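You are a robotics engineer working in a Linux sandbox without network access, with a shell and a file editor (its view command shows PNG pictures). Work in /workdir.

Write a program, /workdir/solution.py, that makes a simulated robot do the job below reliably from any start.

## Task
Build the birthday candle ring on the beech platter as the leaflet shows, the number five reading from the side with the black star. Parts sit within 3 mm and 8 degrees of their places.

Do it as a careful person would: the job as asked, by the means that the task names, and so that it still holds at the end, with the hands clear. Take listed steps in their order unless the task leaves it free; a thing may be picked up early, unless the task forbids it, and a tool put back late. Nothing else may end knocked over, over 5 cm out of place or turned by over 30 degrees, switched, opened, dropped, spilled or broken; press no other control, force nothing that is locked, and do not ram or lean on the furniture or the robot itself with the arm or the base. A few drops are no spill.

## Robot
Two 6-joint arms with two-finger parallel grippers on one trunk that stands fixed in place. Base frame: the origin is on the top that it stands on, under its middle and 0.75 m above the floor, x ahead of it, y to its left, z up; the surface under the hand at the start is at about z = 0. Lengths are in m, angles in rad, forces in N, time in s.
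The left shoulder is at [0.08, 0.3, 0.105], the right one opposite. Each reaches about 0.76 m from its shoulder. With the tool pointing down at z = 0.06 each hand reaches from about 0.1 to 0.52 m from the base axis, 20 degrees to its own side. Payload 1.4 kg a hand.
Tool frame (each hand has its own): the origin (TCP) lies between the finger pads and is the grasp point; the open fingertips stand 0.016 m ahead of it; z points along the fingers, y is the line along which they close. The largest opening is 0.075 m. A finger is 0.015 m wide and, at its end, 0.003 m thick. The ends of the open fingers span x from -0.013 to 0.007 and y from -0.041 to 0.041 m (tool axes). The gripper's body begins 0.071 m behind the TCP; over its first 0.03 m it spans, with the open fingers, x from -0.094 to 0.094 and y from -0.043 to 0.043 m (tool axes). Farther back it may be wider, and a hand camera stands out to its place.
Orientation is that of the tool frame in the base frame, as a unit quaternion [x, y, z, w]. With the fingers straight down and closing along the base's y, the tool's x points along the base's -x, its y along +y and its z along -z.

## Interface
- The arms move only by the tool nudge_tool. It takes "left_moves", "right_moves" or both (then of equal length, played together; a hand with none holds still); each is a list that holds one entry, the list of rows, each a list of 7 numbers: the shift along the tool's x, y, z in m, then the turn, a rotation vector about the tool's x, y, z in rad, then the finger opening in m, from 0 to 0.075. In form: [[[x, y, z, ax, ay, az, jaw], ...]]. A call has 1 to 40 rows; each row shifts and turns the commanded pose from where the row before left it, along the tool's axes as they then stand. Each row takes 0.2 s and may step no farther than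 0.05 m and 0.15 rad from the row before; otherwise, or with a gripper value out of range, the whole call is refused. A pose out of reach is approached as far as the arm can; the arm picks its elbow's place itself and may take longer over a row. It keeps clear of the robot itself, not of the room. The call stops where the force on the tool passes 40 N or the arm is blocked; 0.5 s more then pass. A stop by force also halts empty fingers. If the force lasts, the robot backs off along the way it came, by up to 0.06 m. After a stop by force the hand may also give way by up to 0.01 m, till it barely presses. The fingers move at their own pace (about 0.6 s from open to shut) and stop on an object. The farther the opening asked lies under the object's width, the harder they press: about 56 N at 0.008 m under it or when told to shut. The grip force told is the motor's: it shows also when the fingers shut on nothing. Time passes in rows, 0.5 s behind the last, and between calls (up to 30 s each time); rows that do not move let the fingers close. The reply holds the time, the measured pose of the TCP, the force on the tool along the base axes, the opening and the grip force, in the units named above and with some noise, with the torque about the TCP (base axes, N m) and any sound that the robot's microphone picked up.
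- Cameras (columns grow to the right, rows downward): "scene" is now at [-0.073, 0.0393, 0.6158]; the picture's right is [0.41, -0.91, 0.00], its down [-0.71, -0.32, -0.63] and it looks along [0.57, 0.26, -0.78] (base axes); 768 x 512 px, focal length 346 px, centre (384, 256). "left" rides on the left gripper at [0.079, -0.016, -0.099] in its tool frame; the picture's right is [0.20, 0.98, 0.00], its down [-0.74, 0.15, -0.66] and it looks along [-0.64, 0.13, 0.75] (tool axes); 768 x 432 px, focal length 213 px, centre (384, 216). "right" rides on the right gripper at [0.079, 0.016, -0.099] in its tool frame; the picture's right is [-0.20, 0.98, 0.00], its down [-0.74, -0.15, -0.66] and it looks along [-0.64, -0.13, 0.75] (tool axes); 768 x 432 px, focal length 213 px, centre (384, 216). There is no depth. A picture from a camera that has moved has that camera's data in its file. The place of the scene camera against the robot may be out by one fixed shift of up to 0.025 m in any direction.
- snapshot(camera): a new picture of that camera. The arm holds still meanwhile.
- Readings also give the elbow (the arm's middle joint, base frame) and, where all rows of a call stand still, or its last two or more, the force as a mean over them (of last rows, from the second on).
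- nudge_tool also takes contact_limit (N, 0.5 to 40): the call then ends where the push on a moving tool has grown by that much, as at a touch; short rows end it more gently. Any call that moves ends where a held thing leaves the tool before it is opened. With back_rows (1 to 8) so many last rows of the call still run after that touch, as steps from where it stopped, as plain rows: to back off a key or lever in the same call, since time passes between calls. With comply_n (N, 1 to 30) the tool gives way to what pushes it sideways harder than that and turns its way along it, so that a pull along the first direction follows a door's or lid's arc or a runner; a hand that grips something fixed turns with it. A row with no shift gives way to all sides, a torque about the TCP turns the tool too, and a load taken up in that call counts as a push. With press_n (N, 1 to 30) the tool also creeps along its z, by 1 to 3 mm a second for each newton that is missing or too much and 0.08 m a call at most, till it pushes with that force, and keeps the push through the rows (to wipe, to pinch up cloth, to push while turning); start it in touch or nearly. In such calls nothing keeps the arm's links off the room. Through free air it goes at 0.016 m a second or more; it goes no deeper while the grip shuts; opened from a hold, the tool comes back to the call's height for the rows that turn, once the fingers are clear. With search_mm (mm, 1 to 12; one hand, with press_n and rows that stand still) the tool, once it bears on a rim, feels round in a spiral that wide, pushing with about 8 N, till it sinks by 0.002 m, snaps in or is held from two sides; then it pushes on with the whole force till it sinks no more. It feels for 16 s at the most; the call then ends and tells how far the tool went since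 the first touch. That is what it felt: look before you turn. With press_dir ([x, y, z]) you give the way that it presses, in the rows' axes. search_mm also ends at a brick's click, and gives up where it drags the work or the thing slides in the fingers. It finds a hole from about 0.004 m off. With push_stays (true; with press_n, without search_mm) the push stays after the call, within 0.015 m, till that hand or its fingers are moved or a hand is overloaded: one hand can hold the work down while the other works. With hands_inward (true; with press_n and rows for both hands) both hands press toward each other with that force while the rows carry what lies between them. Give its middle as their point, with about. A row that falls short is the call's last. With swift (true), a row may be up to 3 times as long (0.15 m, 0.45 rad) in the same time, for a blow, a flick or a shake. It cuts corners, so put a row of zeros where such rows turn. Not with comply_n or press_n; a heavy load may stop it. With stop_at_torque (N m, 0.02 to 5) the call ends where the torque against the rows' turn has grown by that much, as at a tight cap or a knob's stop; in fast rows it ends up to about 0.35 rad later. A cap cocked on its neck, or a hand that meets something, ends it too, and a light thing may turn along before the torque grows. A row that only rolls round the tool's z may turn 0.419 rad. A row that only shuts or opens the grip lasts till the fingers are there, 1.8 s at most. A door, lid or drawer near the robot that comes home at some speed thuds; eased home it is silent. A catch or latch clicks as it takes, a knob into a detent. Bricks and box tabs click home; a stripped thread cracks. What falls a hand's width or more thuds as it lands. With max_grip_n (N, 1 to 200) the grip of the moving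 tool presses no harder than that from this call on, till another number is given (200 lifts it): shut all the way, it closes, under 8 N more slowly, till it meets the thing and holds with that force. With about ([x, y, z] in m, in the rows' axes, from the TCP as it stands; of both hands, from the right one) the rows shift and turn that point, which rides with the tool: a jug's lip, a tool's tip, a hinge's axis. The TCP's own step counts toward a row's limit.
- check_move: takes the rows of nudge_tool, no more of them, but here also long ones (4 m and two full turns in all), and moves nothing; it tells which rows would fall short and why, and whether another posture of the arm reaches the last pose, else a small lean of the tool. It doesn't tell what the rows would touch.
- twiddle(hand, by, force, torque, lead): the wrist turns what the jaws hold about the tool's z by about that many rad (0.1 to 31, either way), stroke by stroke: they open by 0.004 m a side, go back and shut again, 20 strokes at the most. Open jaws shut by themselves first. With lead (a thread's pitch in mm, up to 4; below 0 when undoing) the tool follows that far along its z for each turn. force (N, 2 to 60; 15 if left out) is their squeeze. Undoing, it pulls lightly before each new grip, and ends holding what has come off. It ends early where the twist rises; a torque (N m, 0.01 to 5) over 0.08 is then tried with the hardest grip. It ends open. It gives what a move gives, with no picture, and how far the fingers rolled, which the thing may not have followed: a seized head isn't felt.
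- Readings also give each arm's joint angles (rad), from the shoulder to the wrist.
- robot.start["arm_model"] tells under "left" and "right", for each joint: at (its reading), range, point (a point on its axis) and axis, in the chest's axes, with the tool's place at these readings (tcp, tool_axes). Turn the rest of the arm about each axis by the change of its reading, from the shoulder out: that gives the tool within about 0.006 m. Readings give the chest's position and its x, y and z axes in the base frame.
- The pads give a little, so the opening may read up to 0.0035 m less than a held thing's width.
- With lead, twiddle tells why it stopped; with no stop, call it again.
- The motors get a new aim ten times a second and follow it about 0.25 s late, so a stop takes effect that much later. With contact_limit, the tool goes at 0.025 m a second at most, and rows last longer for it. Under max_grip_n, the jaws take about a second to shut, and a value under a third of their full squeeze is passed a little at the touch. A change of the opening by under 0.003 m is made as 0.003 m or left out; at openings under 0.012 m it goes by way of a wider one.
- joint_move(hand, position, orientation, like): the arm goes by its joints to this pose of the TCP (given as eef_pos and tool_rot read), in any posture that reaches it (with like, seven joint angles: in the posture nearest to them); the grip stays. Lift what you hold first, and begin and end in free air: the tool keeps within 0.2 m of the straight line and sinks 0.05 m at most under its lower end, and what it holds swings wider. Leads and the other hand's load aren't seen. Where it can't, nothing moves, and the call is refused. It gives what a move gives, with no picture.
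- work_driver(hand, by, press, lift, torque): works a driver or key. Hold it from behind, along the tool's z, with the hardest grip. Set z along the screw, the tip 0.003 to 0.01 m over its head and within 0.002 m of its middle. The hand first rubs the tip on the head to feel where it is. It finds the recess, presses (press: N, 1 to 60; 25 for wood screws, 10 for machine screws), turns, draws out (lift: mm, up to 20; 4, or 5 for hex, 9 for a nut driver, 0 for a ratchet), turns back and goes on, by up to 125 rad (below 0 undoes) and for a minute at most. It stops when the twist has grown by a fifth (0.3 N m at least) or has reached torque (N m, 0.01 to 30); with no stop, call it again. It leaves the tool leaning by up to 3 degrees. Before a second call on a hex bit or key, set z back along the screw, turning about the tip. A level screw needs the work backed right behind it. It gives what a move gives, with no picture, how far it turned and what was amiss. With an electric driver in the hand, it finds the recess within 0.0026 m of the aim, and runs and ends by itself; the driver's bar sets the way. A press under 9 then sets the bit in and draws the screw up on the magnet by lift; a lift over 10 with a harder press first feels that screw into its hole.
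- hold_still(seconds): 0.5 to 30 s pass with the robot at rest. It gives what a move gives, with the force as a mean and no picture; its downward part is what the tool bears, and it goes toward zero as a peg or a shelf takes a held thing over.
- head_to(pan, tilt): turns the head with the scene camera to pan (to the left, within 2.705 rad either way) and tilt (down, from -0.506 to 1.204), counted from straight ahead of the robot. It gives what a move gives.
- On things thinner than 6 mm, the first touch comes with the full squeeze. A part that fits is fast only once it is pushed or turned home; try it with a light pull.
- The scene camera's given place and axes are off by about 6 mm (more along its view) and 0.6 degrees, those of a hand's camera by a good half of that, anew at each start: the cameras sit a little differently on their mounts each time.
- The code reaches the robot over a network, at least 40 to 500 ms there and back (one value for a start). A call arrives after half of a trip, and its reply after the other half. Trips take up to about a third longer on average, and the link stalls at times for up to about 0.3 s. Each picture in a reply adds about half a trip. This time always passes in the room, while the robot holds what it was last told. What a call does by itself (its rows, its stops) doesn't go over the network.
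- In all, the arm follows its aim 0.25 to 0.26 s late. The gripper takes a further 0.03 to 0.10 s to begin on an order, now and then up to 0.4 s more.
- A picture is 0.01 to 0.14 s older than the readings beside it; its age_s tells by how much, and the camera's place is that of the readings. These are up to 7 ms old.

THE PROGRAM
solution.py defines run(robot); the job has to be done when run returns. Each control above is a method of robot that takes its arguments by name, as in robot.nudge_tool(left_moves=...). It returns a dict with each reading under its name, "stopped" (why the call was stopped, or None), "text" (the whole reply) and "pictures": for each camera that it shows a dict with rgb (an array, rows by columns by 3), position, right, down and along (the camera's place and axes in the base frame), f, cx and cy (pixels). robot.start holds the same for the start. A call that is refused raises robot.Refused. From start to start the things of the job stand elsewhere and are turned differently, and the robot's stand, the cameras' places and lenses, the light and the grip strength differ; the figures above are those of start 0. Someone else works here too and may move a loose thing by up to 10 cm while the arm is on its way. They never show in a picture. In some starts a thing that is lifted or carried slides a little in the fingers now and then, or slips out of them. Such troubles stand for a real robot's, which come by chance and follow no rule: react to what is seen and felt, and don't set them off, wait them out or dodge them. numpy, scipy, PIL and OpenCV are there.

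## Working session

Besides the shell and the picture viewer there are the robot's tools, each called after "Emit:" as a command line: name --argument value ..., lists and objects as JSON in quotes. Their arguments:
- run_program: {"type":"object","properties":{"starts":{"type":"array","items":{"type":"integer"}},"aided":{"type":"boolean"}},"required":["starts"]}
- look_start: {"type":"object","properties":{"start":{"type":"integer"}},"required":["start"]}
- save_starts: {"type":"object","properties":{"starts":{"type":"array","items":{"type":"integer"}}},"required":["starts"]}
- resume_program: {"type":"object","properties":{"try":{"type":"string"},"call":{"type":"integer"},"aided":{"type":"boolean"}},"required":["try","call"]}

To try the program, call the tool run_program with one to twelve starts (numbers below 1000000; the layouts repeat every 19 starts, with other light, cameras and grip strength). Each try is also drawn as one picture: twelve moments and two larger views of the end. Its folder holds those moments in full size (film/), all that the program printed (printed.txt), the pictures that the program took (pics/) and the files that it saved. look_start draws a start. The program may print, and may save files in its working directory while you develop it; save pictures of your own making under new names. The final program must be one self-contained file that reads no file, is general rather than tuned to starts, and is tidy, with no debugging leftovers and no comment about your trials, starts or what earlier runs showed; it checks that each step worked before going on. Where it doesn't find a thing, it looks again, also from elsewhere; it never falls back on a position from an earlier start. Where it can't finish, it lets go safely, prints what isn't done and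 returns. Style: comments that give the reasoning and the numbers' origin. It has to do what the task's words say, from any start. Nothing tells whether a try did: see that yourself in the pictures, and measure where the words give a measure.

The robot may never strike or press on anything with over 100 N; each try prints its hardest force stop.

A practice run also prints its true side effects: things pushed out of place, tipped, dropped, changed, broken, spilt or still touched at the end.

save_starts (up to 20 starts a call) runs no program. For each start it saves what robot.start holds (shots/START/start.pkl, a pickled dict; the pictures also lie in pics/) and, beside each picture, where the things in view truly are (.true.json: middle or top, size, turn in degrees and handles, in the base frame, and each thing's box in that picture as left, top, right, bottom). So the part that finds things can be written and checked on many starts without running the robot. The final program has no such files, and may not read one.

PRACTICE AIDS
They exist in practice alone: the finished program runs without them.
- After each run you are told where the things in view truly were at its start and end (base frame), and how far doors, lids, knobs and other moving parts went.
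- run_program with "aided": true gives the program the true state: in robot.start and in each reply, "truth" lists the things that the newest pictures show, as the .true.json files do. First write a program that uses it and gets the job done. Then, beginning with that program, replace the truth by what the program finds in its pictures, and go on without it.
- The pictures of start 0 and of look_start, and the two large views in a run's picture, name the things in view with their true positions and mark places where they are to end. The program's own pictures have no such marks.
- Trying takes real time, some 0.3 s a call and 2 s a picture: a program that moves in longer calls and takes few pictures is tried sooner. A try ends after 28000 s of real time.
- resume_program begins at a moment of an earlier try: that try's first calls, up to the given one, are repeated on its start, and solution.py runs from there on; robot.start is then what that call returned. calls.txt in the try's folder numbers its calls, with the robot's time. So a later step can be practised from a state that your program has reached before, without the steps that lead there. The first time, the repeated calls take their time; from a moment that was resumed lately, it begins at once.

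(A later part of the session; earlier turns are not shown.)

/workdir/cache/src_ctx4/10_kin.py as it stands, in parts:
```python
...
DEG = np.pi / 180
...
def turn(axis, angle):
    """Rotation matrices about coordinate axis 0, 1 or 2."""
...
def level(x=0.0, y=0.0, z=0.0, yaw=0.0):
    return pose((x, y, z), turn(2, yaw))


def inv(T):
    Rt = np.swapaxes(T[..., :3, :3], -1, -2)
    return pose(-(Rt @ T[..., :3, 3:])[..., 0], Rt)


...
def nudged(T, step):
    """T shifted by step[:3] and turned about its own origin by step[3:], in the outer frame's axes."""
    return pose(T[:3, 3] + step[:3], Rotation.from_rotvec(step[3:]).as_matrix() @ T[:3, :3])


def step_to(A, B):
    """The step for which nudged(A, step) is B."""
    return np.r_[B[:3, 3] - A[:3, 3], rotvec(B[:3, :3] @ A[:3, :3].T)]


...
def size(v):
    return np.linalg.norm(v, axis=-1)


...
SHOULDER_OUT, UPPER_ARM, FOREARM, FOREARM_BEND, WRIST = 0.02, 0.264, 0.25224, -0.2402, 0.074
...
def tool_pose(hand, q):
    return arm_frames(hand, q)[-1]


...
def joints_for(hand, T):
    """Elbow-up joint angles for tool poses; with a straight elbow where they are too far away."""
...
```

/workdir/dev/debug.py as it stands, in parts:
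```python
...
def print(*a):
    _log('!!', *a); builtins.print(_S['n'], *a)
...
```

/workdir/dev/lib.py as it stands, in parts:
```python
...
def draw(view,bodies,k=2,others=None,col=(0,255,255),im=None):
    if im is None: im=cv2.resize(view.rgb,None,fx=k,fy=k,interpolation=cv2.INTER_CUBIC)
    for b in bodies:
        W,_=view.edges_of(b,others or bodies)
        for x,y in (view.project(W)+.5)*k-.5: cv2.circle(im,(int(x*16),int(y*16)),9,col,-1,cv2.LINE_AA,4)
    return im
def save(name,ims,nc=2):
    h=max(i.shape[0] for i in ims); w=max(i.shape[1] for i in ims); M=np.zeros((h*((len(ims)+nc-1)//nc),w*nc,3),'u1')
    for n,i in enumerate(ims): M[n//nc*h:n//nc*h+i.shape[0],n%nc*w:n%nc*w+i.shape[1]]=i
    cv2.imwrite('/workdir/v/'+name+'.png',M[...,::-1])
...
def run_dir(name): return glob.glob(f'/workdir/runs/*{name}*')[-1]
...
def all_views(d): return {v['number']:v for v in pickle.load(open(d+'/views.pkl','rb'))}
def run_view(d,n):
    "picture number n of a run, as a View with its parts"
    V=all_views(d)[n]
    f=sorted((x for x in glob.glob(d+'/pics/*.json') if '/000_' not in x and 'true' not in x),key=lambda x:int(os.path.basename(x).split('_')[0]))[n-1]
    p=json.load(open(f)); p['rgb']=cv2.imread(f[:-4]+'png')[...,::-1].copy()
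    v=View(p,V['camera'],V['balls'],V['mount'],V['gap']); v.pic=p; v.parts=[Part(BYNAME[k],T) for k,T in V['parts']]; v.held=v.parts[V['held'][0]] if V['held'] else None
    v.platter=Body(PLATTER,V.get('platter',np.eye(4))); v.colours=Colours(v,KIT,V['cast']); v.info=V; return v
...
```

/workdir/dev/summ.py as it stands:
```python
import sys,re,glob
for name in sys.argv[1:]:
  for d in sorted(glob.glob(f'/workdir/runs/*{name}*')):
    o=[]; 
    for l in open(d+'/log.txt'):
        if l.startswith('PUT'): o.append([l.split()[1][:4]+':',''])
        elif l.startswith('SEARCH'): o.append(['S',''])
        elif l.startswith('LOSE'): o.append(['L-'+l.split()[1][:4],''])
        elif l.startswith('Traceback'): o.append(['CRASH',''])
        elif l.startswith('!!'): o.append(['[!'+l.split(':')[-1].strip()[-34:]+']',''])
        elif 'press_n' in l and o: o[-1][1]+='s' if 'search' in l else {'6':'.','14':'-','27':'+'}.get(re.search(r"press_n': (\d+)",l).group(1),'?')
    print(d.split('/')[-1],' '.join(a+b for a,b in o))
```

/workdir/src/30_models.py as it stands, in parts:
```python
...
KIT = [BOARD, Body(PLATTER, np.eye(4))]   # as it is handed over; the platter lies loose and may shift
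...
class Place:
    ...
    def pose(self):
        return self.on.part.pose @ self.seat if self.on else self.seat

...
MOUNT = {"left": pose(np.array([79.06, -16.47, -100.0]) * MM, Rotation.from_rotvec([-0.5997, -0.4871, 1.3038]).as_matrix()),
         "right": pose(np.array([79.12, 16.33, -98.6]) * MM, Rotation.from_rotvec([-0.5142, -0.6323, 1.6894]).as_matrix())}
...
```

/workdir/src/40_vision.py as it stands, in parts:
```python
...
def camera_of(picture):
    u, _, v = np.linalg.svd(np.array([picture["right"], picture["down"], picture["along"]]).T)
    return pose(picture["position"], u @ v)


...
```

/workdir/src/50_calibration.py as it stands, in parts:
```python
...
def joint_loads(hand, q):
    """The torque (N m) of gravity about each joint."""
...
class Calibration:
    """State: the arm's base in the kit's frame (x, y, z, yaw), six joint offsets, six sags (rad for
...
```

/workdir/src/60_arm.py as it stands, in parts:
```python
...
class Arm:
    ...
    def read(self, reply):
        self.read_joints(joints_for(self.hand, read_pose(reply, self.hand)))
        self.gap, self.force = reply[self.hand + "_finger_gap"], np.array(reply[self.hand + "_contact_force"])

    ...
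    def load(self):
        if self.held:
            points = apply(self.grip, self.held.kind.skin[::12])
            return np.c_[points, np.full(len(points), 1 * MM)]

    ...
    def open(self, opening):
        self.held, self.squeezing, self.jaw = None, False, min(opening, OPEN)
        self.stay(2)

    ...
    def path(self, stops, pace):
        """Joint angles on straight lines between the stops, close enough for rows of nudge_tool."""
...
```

View /workdir/v/z.png

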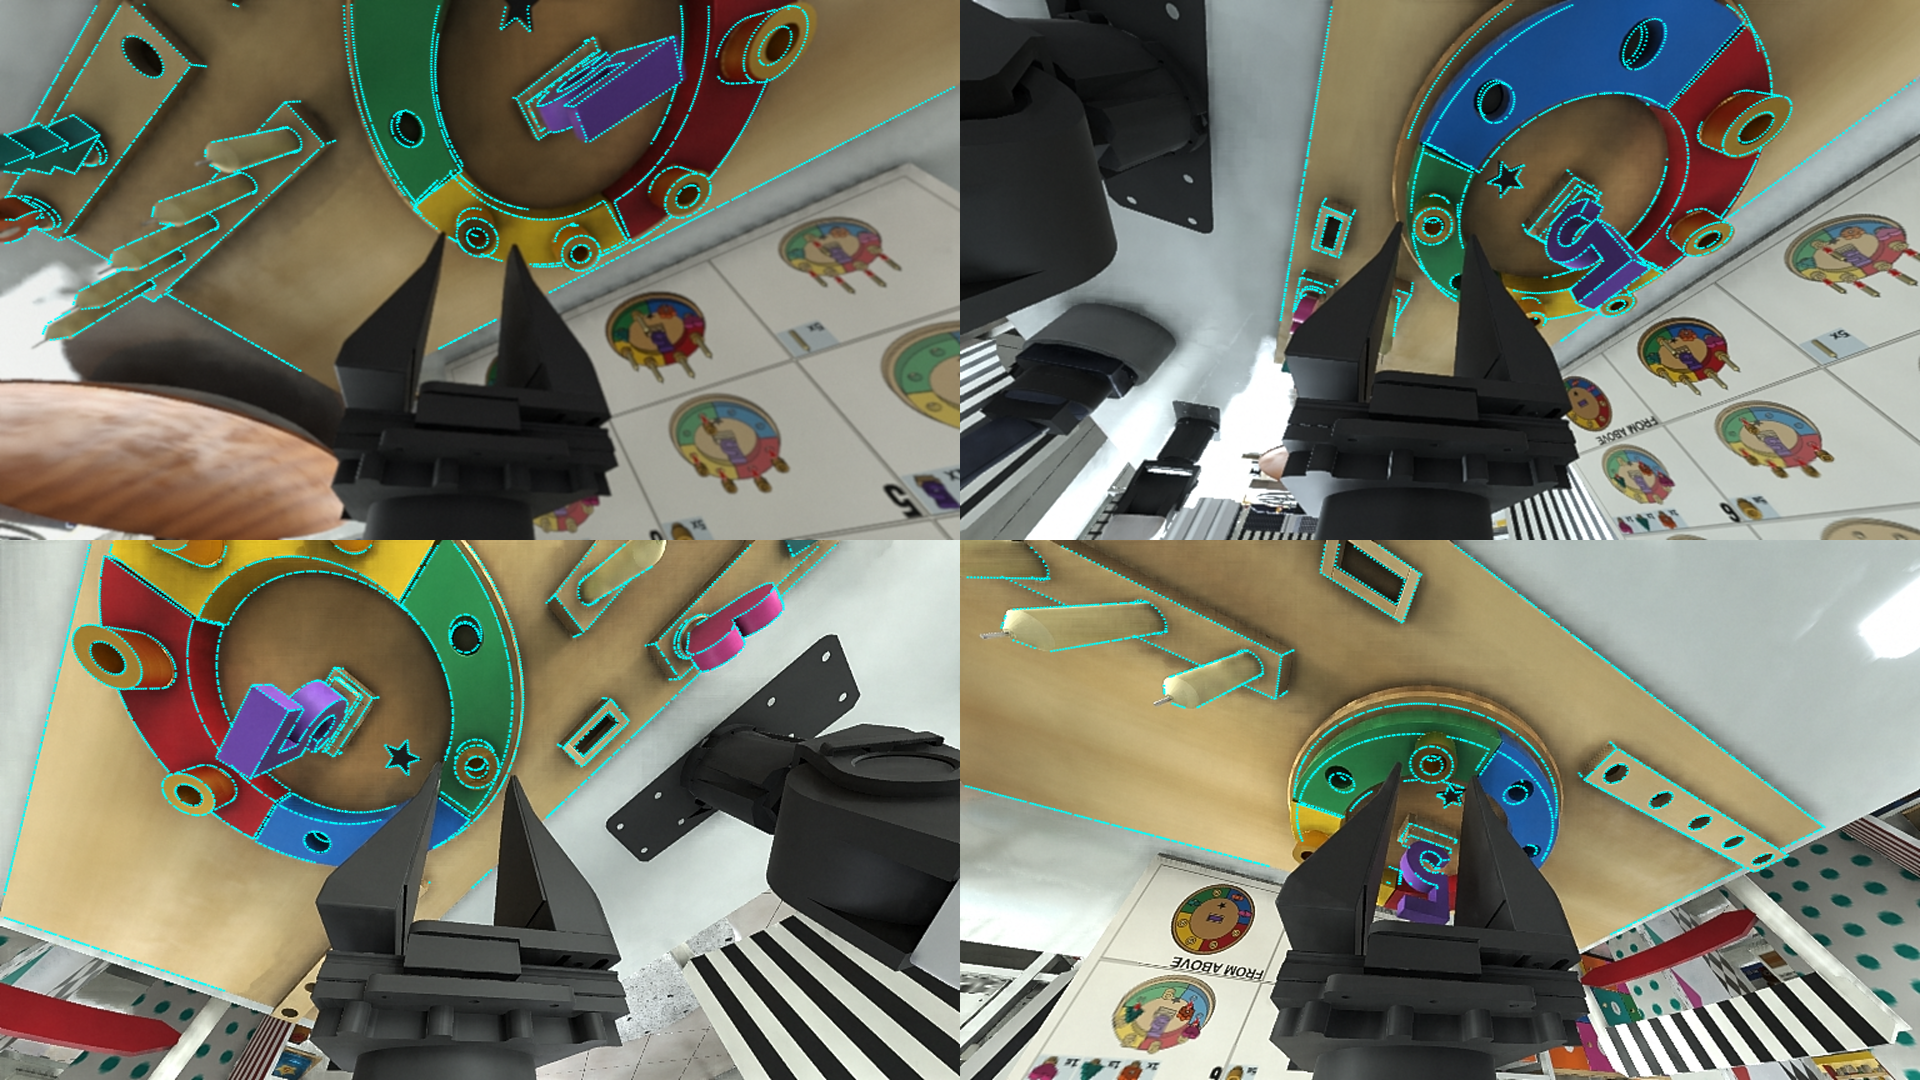

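```bash
cd /workdir; sed -n '560,690p' runs/013_start58/log.txt | grep -v "rows1  tool" | cut -c1-190
```

```text
  easure cup [ 0.  -0.1 -0.1] [-0.   0.1  0.4] sup 0.87 0.87 0.86 0.86 0.87 0.88 0.86 0.85 n 116 at [-172.7  111.3   -0. ] tilt 0.1
   c411 t690 l rows6 {'contact_limit': 10} tool[-172.2  111.5   31.4] gap34.8 F[-0.5 -0.1  2.7]  
   c412 t692 l rows3 {'max_grip_n': 60} tool[-172.1  111.5   31.1] gap22.7 F[-1.4 -1.8  1.5]  
  look c413 p78 sup0.75 n1457 blur1.38 trim [ 0.9 -1.2 -1.2] [-0.4 -0.2 -0.1] cpu0.3 
  STAND   cup [-0.3 -0.6  0. ] [-0.1  0.6 -0.4] sup 0.75 0.80 n 112 at [-173.   110.7   -0. ] tilt 0.7
   c414 t695 l rows5  tool[-171.1  111.9   54. ] foot[-172.7  112.1   23.3] gap22.7 F[ 0.8  0.2 -1.9]  
PUT cup at 67.5 degrees [31.7 76.  37.2] rim 47.2
   c415 t698 l rows13  tool[32.6 75.4 93.1] foot[31.3 75.9 62.3] gap22.7 F[4.4 2.7 1.4]  
  look c416 p79 sup0.67 n1663 blur1.44 trim [ 1.  -0.7  0.4] [-0.1 -0.  -0.2] cpu0.3 
  air   cup [-0.  0.  0.] [ 0.   0.1 -0. ] sup 0.76 0.79 n 115 at [32.4 74.8 62.9] tilt 0.2
  easure_carrier red quarter [-0.   0.2  0. ] [ 0.   0.  -0.2] sup 0.66 0.63 n 266 at [53.6 53.3 29.2] tilt 0.0
   c418 t702 l rows3 {'contact_limit': 10} tool[31.9 75.5 83.3] foot[30.7 76.  52.5] gap22.7 F[ 0.7 -0.3  0.5]  
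  look c427 p80 sup0.65 n1656 blur1.44 trim [ 0.9 -0.1  0.1] [-0.1 -0.1 -0.1] cpu0.2 
  air   cup [0. 0. 0.] [ 0.  0. -0.] sup 0.73 0.78 n 114 at [31.3 77.1 49.1] tilt 0.1
  easure_carrier red quarter [-0.4  0.4  0. ] [0.  0.  0.4] sup 0.64 0.65 n 246 at [53.3 53.7 29.2] tilt 0.0
  look c432 p81 sup0.66 n1685 blur1.44 trim [ 0.6 -0.   0.6] [-0.1 -0.1 -0. ] cpu0.4 
  air   cup [-0. -0.  0.] [0. 0. 0.] sup 0.74 0.77 n 115 at [31.2 76.2 49.5] tilt 0.1
  easure_carrier red quarter [-0.1  0.1  0. ] [0. 0. 0.] sup 0.64 0.65 n 246 at [53.2 53.7 29.2] tilt 0.0
  look c441 p82 sup0.66 n1702 blur1.43 trim [0.2 0.5 0.5] [-0.1 -0.1  0.1] cpu0.3 
  air   cup [-0.  0. -0.] [ 0.   0.1 -0. ] sup 0.77 0.82 n 115 at [30.5 76.6 48.5] tilt 0.2
  easure_carrier red quarter [-0.1 -0.   0. ] [ 0.   0.  -0.1] sup 0.64 0.64 n 241 at [53.1 53.7 29.2] tilt 0.0
  look c450 p83 sup0.66 n1676 blur1.43 trim [ 0.5 -0.2  0.4] [-0.1 -0.1 -0.1] cpu0.3 
  air   cup [-0. -0.  0.] [0. 0. 0.] sup 0.73 0.78 n 117 at [31.2 75.7 48.4] tilt 0.3
  easure_carrier red quarter [0.1 0.1 0. ] [ 0.   0.  -0.1] sup 0.64 0.66 n 244 at [53.2 53.8 29.2] tilt 0.0
  PUSH off(tool x,y) 0.31 -1.05 h 11.3 rot [-0.1  0.3 -0.2]
   c451 t740 l rows7 {'press_n': 6} tool[31.3 76.6 66. ] foot[30.  77.2 35.3] gap22.7 F[ 4.7  2.5 11.6]  
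   c452 t742 l rows6 {'press_n': 14} tool[31.  76.7 65.7] foot[29.7 77.4 35. ] gap22.7 F[ 4.   1.6 15.3]  
  PUSHED True off(tool x,y) -1.42 0.49 h -1.2 rot [ 0.7  0.3 -0. ]
RELEASE held-home [-1.2  0.9 -1.2] [ 0.7  0.3 -0. ]
   c454 t744 l rows2  tool[31.6 76.2 66.2] gap34.8 F[-1.1 -2.7  1.4]  
   c455 t746 l rows4  tool[31.2 76.2 87.7] gap34.8 F[ 0.9  1.9 -2.1]  
  look c456 p84 sup0.68 n1742 blur1.43 trim [ 1.1 -0.3  0.4] [ 0.  -0.  -0.2] cpu0.3 
  easure_carrier red quarter [ 0.  -0.2  0. ] [ 0.   0.  -0.5] sup 0.65 0.68 n 207 at [53.2 53.6 29.2] tilt 0.0
  released cup at 67.5 degrees [('0.79', '[-0.4 -0.2 -0.1] [ 0.2  1.  -0.2]'), ('0.75', '[-0.  -0.3  0. ] [-0.   0.1 -0.1]')]
TAKE cup [-182.1  351.4   13.2] -> cup at -67.5 degrees left cost 0.9 tooltilt 7 spot [ 0.   0.  11.5] grip [ 0.   0.  19.5] cpu 92
   c457 t757 l rows40  tool[-170.4  344.3   84.3] gap34.8 F[0.8 2.7 1.5]  
   c458 t758 l rows3  tool[-183.5  349.8   54.3] gap34.8 F[-1.2  9.7  1.2]  
  look c459 p85 sup0.77 n1009 blur1.50 trim [-0.4 -1.  -3.6] [-0.4 -0.2  0. ] cpu0.2 
  easure cup [-0.  -0.4 -0.2] [-0.1 -0.1  0.8] sup 0.89 0.89 0.84 0.85 0.88 0.89 0.85 0.85 n 119 at [-182.1  351.1   -0.1] tilt 0.0
   c461 t762 l rows6 {'contact_limit': 10} tool[-183.4  350.4   54. ] gap34.8 F[ 0.9 -5.7 -2. ] stopped in row 3 (left hand): the force on the tool changed by as much as was asked; the comma
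   c462 t764 l rows5 {'contact_limit': 10} tool[-182.8  350.2   32.2] gap34.8 F[1.  0.9 2.2]  
   c464 t766 l rows3 {'max_grip_n': 60} tool[-183.6  350.8   31.1] gap22.0 F[ 0.2 -5.  -0.5]  
  look c465 p86 sup0.77 n838 blur1.47 trim [ 0.8 -1.  -2.5] [-0.2 -0.2  0. ] cpu0.2 
  STAND   cup [ 0.2 -0.2  0. ] [ 0.2 -0.4  0.1] sup 0.79 0.81 n 107 at [-181.9  350.8   -0.1] tilt 0.4
   c466 t769 l rows5  tool[-182.6  351.9   55.7] foot[-182.   352.2   23.8] gap22.0 F[ 0.5 -6.4 -1.8]  
PUT cup at -67.5 degrees [ 31.7 -76.6  37.2] rim 47.2
   c467 t778 l rows40  tool[ 33.4 -34.4 135.3] foot[ 34.7 -33.8 103.4] gap22.0 F[4.9 1.5 2.1]  
   c468 t781 l rows9  tool[ 30.7 -76.3  97. ] foot[ 30.5 -76.3  65.1] gap22.0 F[3.8 1.  1.2]  
  look c469 p87 sup0.70 n2386 blur1.42 trim [ 1.3 -0.9  0.8] [ 0.1 -0.2 -0.3] cpu0.5 
  air   cup [-0.  0. -0.] [ 0.  0. -0.] sup 0.71 0.76 n 108 at [ 31.7 -77.6  66.1] tilt 0.8
  easure_carrier yellow quarter [0.  0.2 0. ] [-0.  -0.   0.4] sup 0.68 0.79 n 361 at [ 53.8 -53.6  29.2] tilt 0.0
   c473 t787 l rows3 {'contact_limit': 10} tool[ 31.9 -76.5  83.5] foot[ 31.7 -76.   51.5] gap22.0 F[-1.2 -0.6  2.1]  
  look c482 p88 sup0.70 n2414 blur1.41 trim [1.1 0.7 1. ] [ 0.2 -0.3 -0. ] cpu0.5 
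  air   cup [ 0.1 -0.   0. ] [ 0.  0. -0.] sup 0.73 0.74 n 108 at [ 31.7 -75.3  49.1] tilt 0.1
  easure_carrier yellow quarter [0.1 0.1 0. ] [-0.  -0.   0.7] sup 0.65 0.73 n 371 at [ 53.9 -53.5  29.2] tilt 0.0
  look c487 p89 sup0.66 n2410 blur1.38 trim [1.1 0.4 1.1] [ 0.2 -0.2 -0.1] cpu0.4 
  air   cup [-0. -0.  0.] [ 0.  0. -0.] sup 0.75 0.76 n 110 at [ 31.8 -77.5  48.7] tilt 0.3
  easure_carrier yellow quarter [0.3 0.3 0. ] [-0.  -0.   1.9] sup 0.53 0.55 n 363 at [ 54.3 -53.2  29.2] tilt 0.0
  look c489 p90 sup0.63 n2372 blur1.39 trim [0.8 0.3 0.8] [ 0.1 -0.3 -0.1] cpu0.5 
  air   cup [-0. -0. -0.] [0. 0. 0.] sup 0.72 0.75 n 110 at [ 33.1 -77.2  49.2] tilt 0.4
  easure_carrier yellow quarter [-0.5 -0.5  0. ] [-0.  -0.   3.2] sup 0.40 0.34 n 351 at [ 53.7 -53.7  29.2] tilt 0.0
  look c495 p91 sup0.54 n2332 blur1.38 trim [ 1.1 -0.2  1.1] [ 0.1 -0.3 -0.1] cpu0.5 
  air   cup [-0.  0. -0.] [0. 0. 0.] sup 0.74 0.77 n 112 at [ 32.9 -78.2  48.7] tilt 0.1
  easure_carrier yellow quarter [1.1 0.6 0. ] [-0.   0.   0.2] sup 0.31 0.17 n 347 at [ 54.8 -53.1  29.2] tilt 0.0
  PUSH off(tool x,y) 1.20 -1.54 h 11.5 rot [-0.1 -0.  -0. ]
   c496 t815 l rows7 {'press_n': 6} tool[ 32.7 -76.9  66.8] foot[ 32.5 -76.4  34.9] gap22.0 F[ 5.4 -1.6 10.3]  
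   c497 t817 l rows6 {'press_n': 14} tool[ 32.3 -76.7  66.5] foot[ 32.1 -76.   34.6] gap22.0 F[ 0.4 -1.3 12.2]  
  PUSHED True off(tool x,y) -1.14 -1.29 h -1.8 rot [ 0.7  0.2 -0. ]
RELEASE held-home [-1.7 -0.1 -1.8] [ 0.7  0.2 -0. ]
   c499 t819 l rows2  tool[ 32.1 -77.4  67.2] gap35.0 F[-3.7 -0.4  0.5]  
   c500 t821 l rows4  tool[ 33.4 -77.3  90.3] gap35.0 F[-2.7  0.1 -2.4]  
  look c501 p92 sup0.50 n2368 blur1.39 trim [ 1.4 -0.4  0.8] [ 0.2 -0.2 -0.2] cpu0.5 
  easure_carrier yellow quarter [0. 0. 0.] [ 0.  0. -0.] sup 0.24 0.24 n 325 at [ 54.8 -53.1  29.2] tilt 0.0
LOSE cup [ 33.2 -76.3  50.3] None
  released cup at -67.5 degrees [('0.24', '[20.1 22.2 -8. ] [-0.  -0.   6.6]'), ('0.21', '[-0.  -0.   0.5] [ 0.1 -0.1  3.9]')]
!! cup at -67.5 degrees: the cup at -67.5 degrees doesn't stand as it should
```

```bash
cd /workdir; cat > dev/z1.py <<'E'
exec(open('/workdir/dev/lib.py').read())
for st in (58,59,68):
    V=all_views(run_dir(f'013_start{st}'))
    print(st,' '.join('%d:%.0e'%(n,np.linalg.det(v['platter'][:3,:3])-1) for n,v in V.items() if 'platter' in v and n<110 and n%3==0))
E
python3 dev/z1.py; head -12 runs/013_start64/log.txt | cut -c1-200; python3 dev/summ.py 013 | cut -c1-420
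```

```text
58 24:0e+00 27:0e+00 30:2e-16 33:0e+00 36:-4e-16 39:-2e-15 42:-7e-15 45:-6e-14 48:-1e-13 51:-9e-13 54:-7e-12 57:-1e-11 60:-1e-10 63:-5e-10 66:-2e-09 69:-1e-08 72:-3e-08 75:-2e-07 78:-5e-07 81:-4e-06 84:-3e-05 87:-6e-05 90:-5e-04
59 12:0e+00 15:-1e-16 18:-2e-15 21:-4e-15 24:-4e-14 27:-1e-13 30:-6e-13 33:-5e-12 36:-9e-12 39:-7e-11 42:-1e-10 45:-1e-09 48:-5e-09 51:-2e-08 54:-7e-08 57:-3e-07 60:-1e-06 63:-5e-06 66:-4e-05 69:-8e-05 72:-6e-04 75:-1e-03 78:-1e-02 87:-4e-02 90:-4e-02 93:-4e-02 96:-4e-02 99:-4e-02 102:-4e-02 105:-4e-02 108:-4e-02
68 12:0e+00 15:-6e-16 18:-9e-16 21:-6e-15 24:-5e-14 27:-1e-13 30:-4e-13 33:-2e-12 36:-1e-11 39:-5e-11 42:-2e-10 45:-4e-10 48:-3e-09 51:-7e-09 54:-5e-08 57:-4e-07 60:-9e-07 63:-7e-06 66:-1e-05 69:-6e-05 72:-2e-04 75:-2e-03 84:-1e-02 87:-6e-02 90:-6e-02 93:-6e-02 96:-6e-02 99:-6e-02 102:-6e-02 105:-6e-02
   c1 t6 l rows26  tool[ 54.  522.6 253.7] gap74.9 F[ 0.7 -0.7  0.8]  
   c2 t12 r rows25  tool[  54.3 -521.6  252.6] gap74.9 F[ 0.7  2.1 -3.8]  
kit [-281.8  -46.1] -0.38349314089651276
SEARCH ['red quarter', 'yellow quarter', 'blue quarter', 'green quarter', 'five', 'cup', 'cup', 'cup', 'cup', 'cup', 'flower', 'tree', 'heart', 'candle', 'candle', 'candle', 'candle', 'candle']
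   c4 t22 l rows36  tool[-116.4   75.5  131.6] gap74.9 F[2.1 0.9 0. ]  
  look c5 p2 sup0.36 n802 blur1.40 trim [0. 0. 0.] [0. 0. 0.] cpu1.2 NOT LOCATED
Traceback (most recent call last):
  File "solution.py", line 2099, in run
    try: _run(robot)
         ~~~~^^^^^^^
  File "solution.py", line 2005, in run
    build(cell)
013_start57 S L-red [!the red quarter isn't where it was] S red: L-red [!the red quarter has slipped out] S red:.- yell:.- [!out of reach] [!no free way] [!no free way] [!no free way] [!no free way] [!no free way] [!no free way] [!no free way] [!out of reach] [!no free way] [!no free way] [!no free way] [!no free way] [!no free way] [!no free way] [!andle in the cup at -157.5 degrees]
013_start58 S red:.- yell:.- blue:.- gree:.- five:.- cup:.- cup:.- cup:.- cup:.- L-cup [!degrees doesn't stand as it should] S [!the hands can't get at the cup] [!the hands can't get at the cup] [!the hands can't get at the cup] [!the hands can't get at the cup] [!the hands can't get at the cup] [!the hands can't get at the cup] [!the hands can't get at the cup] [!the hands can't get at the cup] [!the hands can't get
013_start59 S red:.- yell:.- blue:.- gree:.- five:.- cup:.- cup:.- cup:.- cup:.- cup:.- L-cup [!degrees doesn't stand as it should] S flow:.-....-..- tree:.-..- hear:.- cand:.- cand:..- cand:...- cand:.- L-cand [!degrees doesn't stand as it should] S cand:.-.-...-.....-.. [!the candle doesn't go in] top: rack:.- cand:.-.-.-.-........ [!the candle doesn't go in] rack:.- cand:.-.-.-.-...-..... [!the candle doesn't go i
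013_start60 S red:.- yell: [!the hand met something] top:. [!no free way] [!no free way] [!no free way] [!no free way] [!no free way] [!no free way] [!no free way] [!no free way] [!no free way] [!no free way] [!no free way] [!no free way] [!no free way] [!no free way] [!andle in the cup at -157.5 degrees]
013_start64 S CRASH
013_start68 S red:.- yell:.- blue:.- gree:.-- five:.- cup:.- cup:.- cup:.- cup:.- cup:.- L-cup [!degrees doesn't stand as it should] S L-tree cup:..-..-.-..- L-cup [!degrees doesn't stand as it should] S cup:.-.-.....-..... [!the cup doesn't go in] top:. cup:.....-....-... [!the cup doesn't go in] top: rack:.- cup:.-+.-+.-+.-+.-+.-+.-+.-+.-+.-+.-+.-+ [!the cup doesn't go in] rack:..- cup:.-.-.-.-..-......- [!the cup 
```

```bash
cd /workdir; cat > dev/z1.py <<'E'
exec(open('/workdir/dev/lib.py').read())
v=run_view(run_dir('013_start64'),2)
d=run_dir('013_start64')
save('z',[draw(v,KIT,k=1.25),cv2.imread(sorted(glob.glob(d+'/pics/*scene.png'))[-1])[...,::-1]],2)
E
python3 dev/z1.py; grep -n "blue quarter" -A40 runs/013_start57/log.txt | sed -n '/TAKE blue/,+24p' | cut -c1-220 | head -40
```

```text
219:TAKE blue quarter [  92.8 -235.3   19.7] -> blue quarter left cost 1.9 tooltilt 15 spot [ 0.   0.  11.5] grip [ 7.  0. 10.] cpu 54
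220-   c147 t266 l rows28  tool[ 104.3 -228.3   55.2] gap45.0 F[ 1.9 -1.  -2.4]  
221-  look c148 p41 sup0.74 n1379 blur1.01 trim [-3.   4.2 -2.2] [ 0.4 -0.2 -0. ] cpu0.4 
222:  easure blue quarter [-0.2  0.3  0.3] [ 0.  -0.  -0.2] sup 0.83 0.84 0.84 0.84 0.83 0.84 0.84 0.84 n 344 at [  95. -235.   11.] tilt 0.0
223:!! blue quarter: out of reach
224-   c149 t269 l rows8  tool[ 116.7 -244.    55.2] gap45.0 F[ 1.5 -1.1 -3.4] stopped in row 5 (left hand): the force on the tool passed its limit at 47 N (the readings are from after the  
225:TAKE blue quarter [  92.6 -235.    20. ] -> blue quarter left cost 1.7 tooltilt 15 spot [ 0.   0.  11.5] grip [ 7.  0. 10.] cpu 54
226:!! blue quarter: no free way
227-   c150 t271 l rows7  tool[ 115.9 -243.7   55.6] gap45.0 F[-0.7  2.1 -4.7] stopped in row 2 (left hand): the force on the tool passed its limit at 40 N (the readings are from after the  
228:TAKE blue quarter [  92.6 -235.    20. ] -> blue quarter left cost 1.7 tooltilt 15 spot [ 0.   0.  11.5] grip [ 7.  0. 10.] cpu 55
229:!! blue quarter: no free way
230-   c151 t273 l rows7  tool[ 114.  -242.2   50.6] gap45.0 F[-2.8  3.1 -6.6] stopped in row 2 (left hand): the force on the tool passed its limit at 43 N (the readings are from after the  
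231:TAKE blue quarter [  92.6 -235.    20. ] -> blue quarter left cost 1.7 tooltilt 15 spot [ 0.   0.  11.5] grip [ 7.  0. 10.] cpu 56
232:!! blue quarter: no free way
233-   c152 t276 l rows7  tool[ 116.8 -245.5   63.3] gap45.0 F[ 1.8 -2.2 -4.3] stopped in row 4 (left hand): the force on the tool passed its limit at 40 N (the readings are from after the  
234:TAKE blue quarter [  92.6 -235.    20. ] -> blue quarter left cost 1.7 tooltilt 15 spot [ 0.   0.  11.5] grip [ 7.  0. 10.] cpu 57
235:!! blue quarter: no free way
236-   c153 t278 l rows6  tool[ 111.6 -239.4  116.4] gap45.0 F[ 5.3 -6.1 -0.4]  
237:TAKE blue quarter [  92.6 -235.    20. ] -> blue quarter left cost 1.7 tooltilt 15 spot [ 0.   0.  11.5] grip [ 7.  0. 10.] cpu 58
238:!! blue quarter: no free way
239-   c154 t281 l rows3  tool[ 115.6 -243.3   93.9] gap45.0 F[ 0.8 -0.4 -3.8] stopped in row 2 (left hand): the force on the tool passed its limit at 40 N (the readings are from after the  
240:TAKE blue quarter [  92.6 -235.    20. ] -> blue quarter left cost 1.7 tooltilt 15 spot [ 0.   0.  11.5] grip [ 7.  0. 10.] cpu 58
241:!! blue quarter: no free way
242-   c155 t283 l rows3  tool[ 115.8 -244.    90.8] gap45.0 F[ 3.9 -3.1  0.6] stopped in row 3 (left hand): the force on the tool passed its limit at 40 N (the readings are from after the  
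243:TAKE blue quarter [  92.6 -235.    20. ] -> blue quarter left cost 1.7 tooltilt 15 spot [ 0.   0.  11.5] grip [ 7.  0. 10.] cpu 59
246:TAKE blue quarter [  92.6 -235.    20. ] -> blue quarter left cost 1.7 tooltilt 15 spot [ 0.   0.  11.5] grip [ 7.  0. 10.] cpu 60
247-   c157 t288 l rows4  tool[ 105.9 -232.7   60.3] gap45.0 F[ 2.8 -1.7  0.9]  
248-  look c158 p42 sup0.75 n1356 blur1.01 trim [-4.1  5.3 -1.6] [ 0.2 -0.2 -0. ] cpu0.9 
249:  easure blue quarter [ 0.  -0.1  0. ] [ 0.  -0.   0.1] sup 0.85 0.85 0.85 0.84 0.85 0.85 0.85 0.85 n 344 at [  95.1 -235.1   11. ] tilt 0.1
250:!! blue quarter: out of reach
251-   c159 t292 l rows7  tool[ 103.2 -232.1   22. ] gap45.0 F[-10.4  20.7  12.6] stopped in row 5 (left hand): the force on the tool passed its limit at 79 N (the readings are from after the  
252:TAKE blue quarter [  92.7 -235.1   20. ] -> blue quarter left cost 1.8 tooltilt 15 spot [ 0.   0.  11.5] grip [ 7.  0. 10.] cpu 61
253:!! blue quarter: no free way
254-   c160 t296 l rows9  tool[  92.7 -218.1  105.7] gap45.0 F[-1.7  2.8 -4.5] stopped in row 9 (left hand): the arm was blocked; the commanded pose is now the measured one 
255:TAKE blue quarter [  92.7 -235.1   20. ] -> blue quarter left cost 1.8 tooltilt 15 spot [ 0.   0.  11.5] grip [ 7.  0. 10.] cpu 62
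256:!! blue quarter: no free way
257-   c161 t299 l rows4  tool[ 101.2 -227.7  126.8] gap45.0 F[-1.8 -0.2 -0.6]  
258:TAKE blue quarter [  92.7 -235.1   20. ] -> blue quarter left cost 1.8 tooltilt 15 spot [ 0.   0.  11.5] grip [ 7.  0. 10.] cpu 63
259:!! blue quarter: no free way
260:TAKE blue quarter [  92.7 -235.1   20. ] -> blue quarter left cost 1.8 tooltilt 15 spot [ 0.   0.  11.5] grip [ 7.  0. 10.] cpu 64
```

View /workdir/v/z.png

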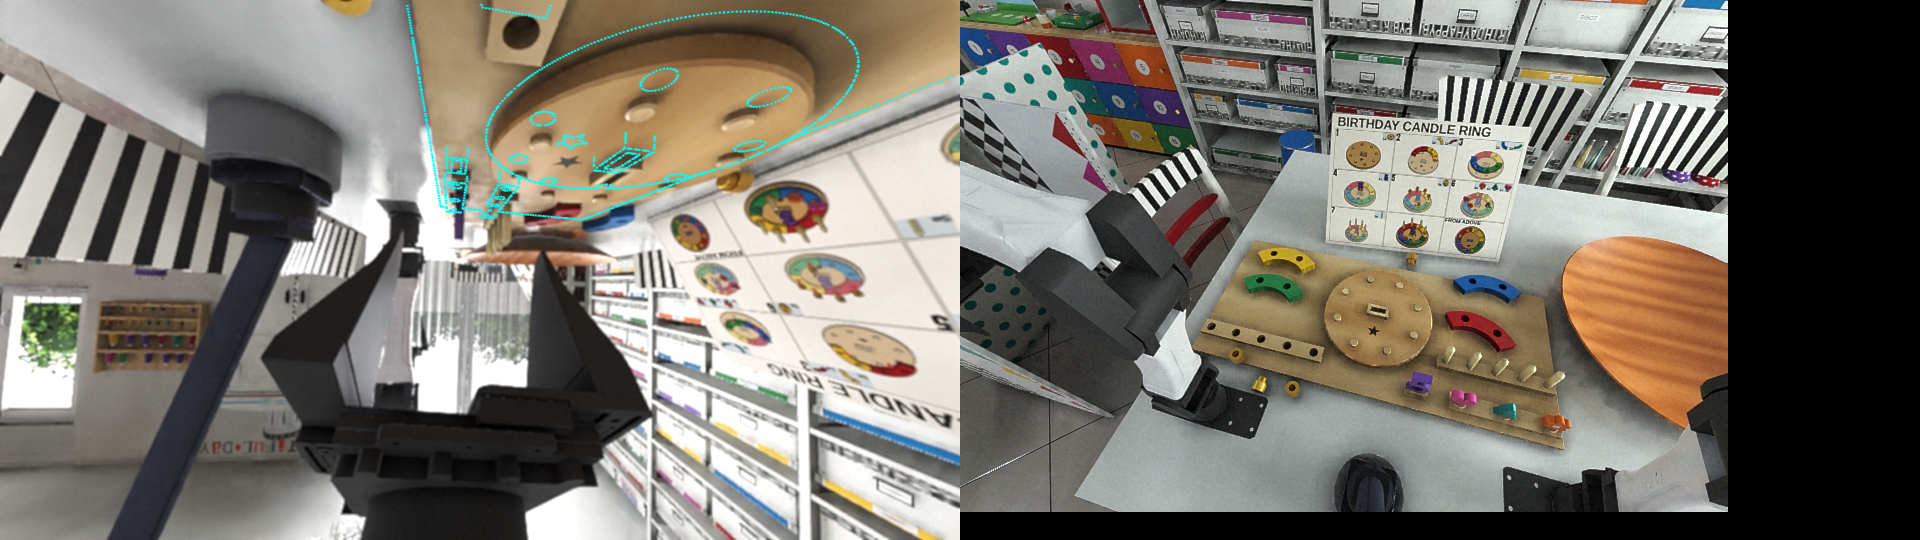

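```bash
cd /workdir; cat > dev/cal1.py <<'E'
exec(open('/workdir/dev/lib.py').read())
from scipy.optimize import least_squares
def data(st,nmax,run='013'):
    d=run_dir(f'{run}_start{st}'); V=all_views(d)
    fs=sorted((x for x in glob.glob(d+'/pics/*.json') if '/000_' not in x and 'true' not in x),key=lambda x:int(os.path.basename(x).split('_')[0]))
    out=[]
    for n,v in V.items():
        if n<=nmax and v['located'] and fs[n-1].endswith('left.json'):
            p=json.load(open(fs[n-1])); q=joints_for('left',camera_of(p)@inv(MOUNT['left']))
            if out and np.abs(q-out[-1][1]).max()<0.06: continue
            out.append((n,q,v['camera']))
    return out
def model(x,q,extra):
    global UPPER_ARM,FOREARM,WRIST
    e=x[4:10]+x[10:16]*joint_loads('left',q)
    u,f,w=UPPER_ARM,FOREARM,WRIST
    if 'gain' in extra: e=e+x[22:28]*(q-[0,.4,1.4,1.2,0,0])
    if 'len' in extra: UPPER_ARM+=x[28]; FOREARM+=x[29]; WRIST+=x[30]
    T=tool_pose('left',q+e); UPPER_ARM,FOREARM,WRIST=u,f,w
    B=level(*x[:4])
    if 'tilt' in extra: B=B@pose(rotation=turn(0,x[31])@turn(1,x[32]))
    return B@T@nudged(MOUNT['left'],x[16:22])
if __name__=='__main__':
  for st,nmax in ((57,42),(58,84),(59,66),(68,69),(60,30)):
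    D=data(st,nmax); q=np.array([d[1] for d in D]); C=np.array([d[2] for d in D])
    c=Calibration('left',C[0]@inv(tool_pose('left',q[0])@MOUNT['left']))
    x0=np.r_[c.state,np.zeros(11)]; sd=np.r_[.05,.05,.002,.2,np.sqrt(np.diag(c.covariance))[4:],[.02]*6,[.004]*3,.01,.01]
    for extra in ('','gain','len','tilt','gain len tilt'):
        def res(x): 
            M=model(x,q,extra); return np.array([step_to(a,b) for a,b in zip(M,C)])
        r=least_squares(lambda x:np.r_[(res(x)/np.r_[[.0007]*3,[.003]*3]).ravel(),(x-x0)/sd],x0,x_scale=sd)
        R=res(r.x); print(st,len(D),'%-14s'%extra,'rms',R[:,:3].std(0)*1e3,R[:,3:].std(0)/DEG,'max %.1f'%(size(R[:,:3]).max()*1e3),'gain',r.x[22:28]*100 if 'gain' in extra else '','len',r.x[28:31]*1e3 if 'len' in extra else '', r.x[31:]/DEG if 'tilt' in extra else '')
    if st==57: print('bend',q[:,2]+FOREARM_BEND)
E
python3 dev/cal1.py
```

```text
57 31                rms [1.01 1.33 1.11] [0.38 0.13 0.12] max 6.7 gain  len  
57 31 gain           rms [0.8  1.14 0.97] [0.36 0.17 0.13] max 5.4 gain [-0.   -0.84 -1.18 -0.2   0.04 -0.04] len  
57 31 len            rms [0.73 1.11 1.03] [0.38 0.14 0.13] max 4.7 gain  len [-2.35 -1.27  1.74] 
57 31 tilt           rms [1.08 1.35 0.61] [0.1  0.11 0.11] max 7.0 gain  len  [-0.34 -0.81]
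57 31 gain len tilt  rms [0.71 1.04 0.59] [0.1  0.1  0.11] max 4.7 gain [ 0.05  0.41  0.43  0.69 -0.49 -0.01] len [-3.34 -2.03  0.3 ] [-0.44 -0.85]
bend [2.18 1.87 1.8  1.98 1.91 1.61 1.65 1.48 1.88 1.68 1.83 0.92 0.99 2.08 1.12 0.75 0.84 1.79 1.7  1.89 0.72 0.82 1.57 1.64 1.59 1.51 1.59 1.39 1.45 0.38 0.31]
58 53                rms [0.53 0.56 1.14] [0.24 0.15 0.13] max 2.8 gain  len  
58 53 gain           rms [0.54 0.54 1.12] [0.23 0.15 0.13] max 2.8 gain [-0.02  0.4  -0.09 -0.46 -0.55  0.04] len  
58 53 len            rms [0.53 0.54 1.13] [0.23 0.15 0.13] max 2.8 gain  len [-0.3   0.45  0.36] 
58 53 tilt           rms [0.47 0.48 0.48] [0.09 0.12 0.13] max 2.4 gain  len  [-0.03 -0.61]
58 53 gain len tilt  rms [0.48 0.47 0.46] [0.08 0.12 0.13] max 2.3 gain [-0.01  0.51  0.25 -0.15 -0.5  -0.  ] len [-0.73  0.21 -0.18] [-0.03 -0.61]
59 41                rms [0.46 0.53 0.88] [0.23 0.13 0.12] max 3.1 gain  len  
59 41 gain           rms [0.46 0.54 0.89] [0.23 0.12 0.11] max 3.2 gain [ 0.08  0.37  0.03  0.41 -0.04 -0.08] len  
59 41 len            rms [0.45 0.53 0.88] [0.23 0.12 0.12] max 3.2 gain  len [-0.02  0.23 -0.12] 
59 41 tilt           rms [0.41 0.46 0.3 ] [0.08 0.09 0.12] max 1.3 gain  len  [-0.06 -0.55]
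59 41 gain len tilt  rms [0.41 0.46 0.29] [0.08 0.1  0.11] max 1.4 gain [ 0.08  0.28 -0.05 -0.01 -0.34 -0.09] len [0.05 0.3  0.24] [-0.06 -0.56]
68 47                rms [0.71 0.56 1.31] [0.3  0.18 0.15] max 4.6 gain  len  
68 47 gain           rms [0.7  0.56 1.31] [0.3  0.17 0.14] max 4.6 gain [ 0.01  0.68 -0.   -0.22  0.83 -0.12] len  
68 47 len            rms [0.71 0.55 1.3 ] [0.3  0.19 0.16] max 4.7 gain  len [-0.16  0.22  1.57] 
68 47 tilt           rms [0.57 0.44 0.27] [0.08 0.11 0.13] max 1.9 gain  len  [ 0.   -0.83]
68 47 gain len tilt  rms [0.56 0.43 0.25] [0.07 0.1  0.12] max 1.8 gain [ 0.    0.79  0.61  0.01 -0.29 -0.1 ] len [-1.59  0.31  0.21] [ 0.02 -0.84]
60 22                rms [0.34 0.65 1.58] [0.35 0.26 0.15] max 5.5 gain  len  
60 22 gain           rms [0.39 0.61 1.53] [0.36 0.24 0.13] max 5.5 gain [ 0.09 -0.12 -0.67 -0.1   0.38 -0.18] len  
60 22 len            rms [0.37 0.68 1.5 ] [0.36 0.27 0.15] max 5.3 gain  len [ 0.21 -1.27  0.65] 
60 22 tilt           rms [0.34 0.55 1.34] [0.15 0.25 0.15] max 5.2 gain  len  [ 0.04 -0.76]
60 22 gain len tilt  rms [0.31 0.53 1.26] [0.16 0.23 0.13] max 4.9 gain [ 0.1  -0.56 -0.78 -0.32 -0.41 -0.14] len [ 1.22 -1.43 -0.35] [ 0.11 -0.73]
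```

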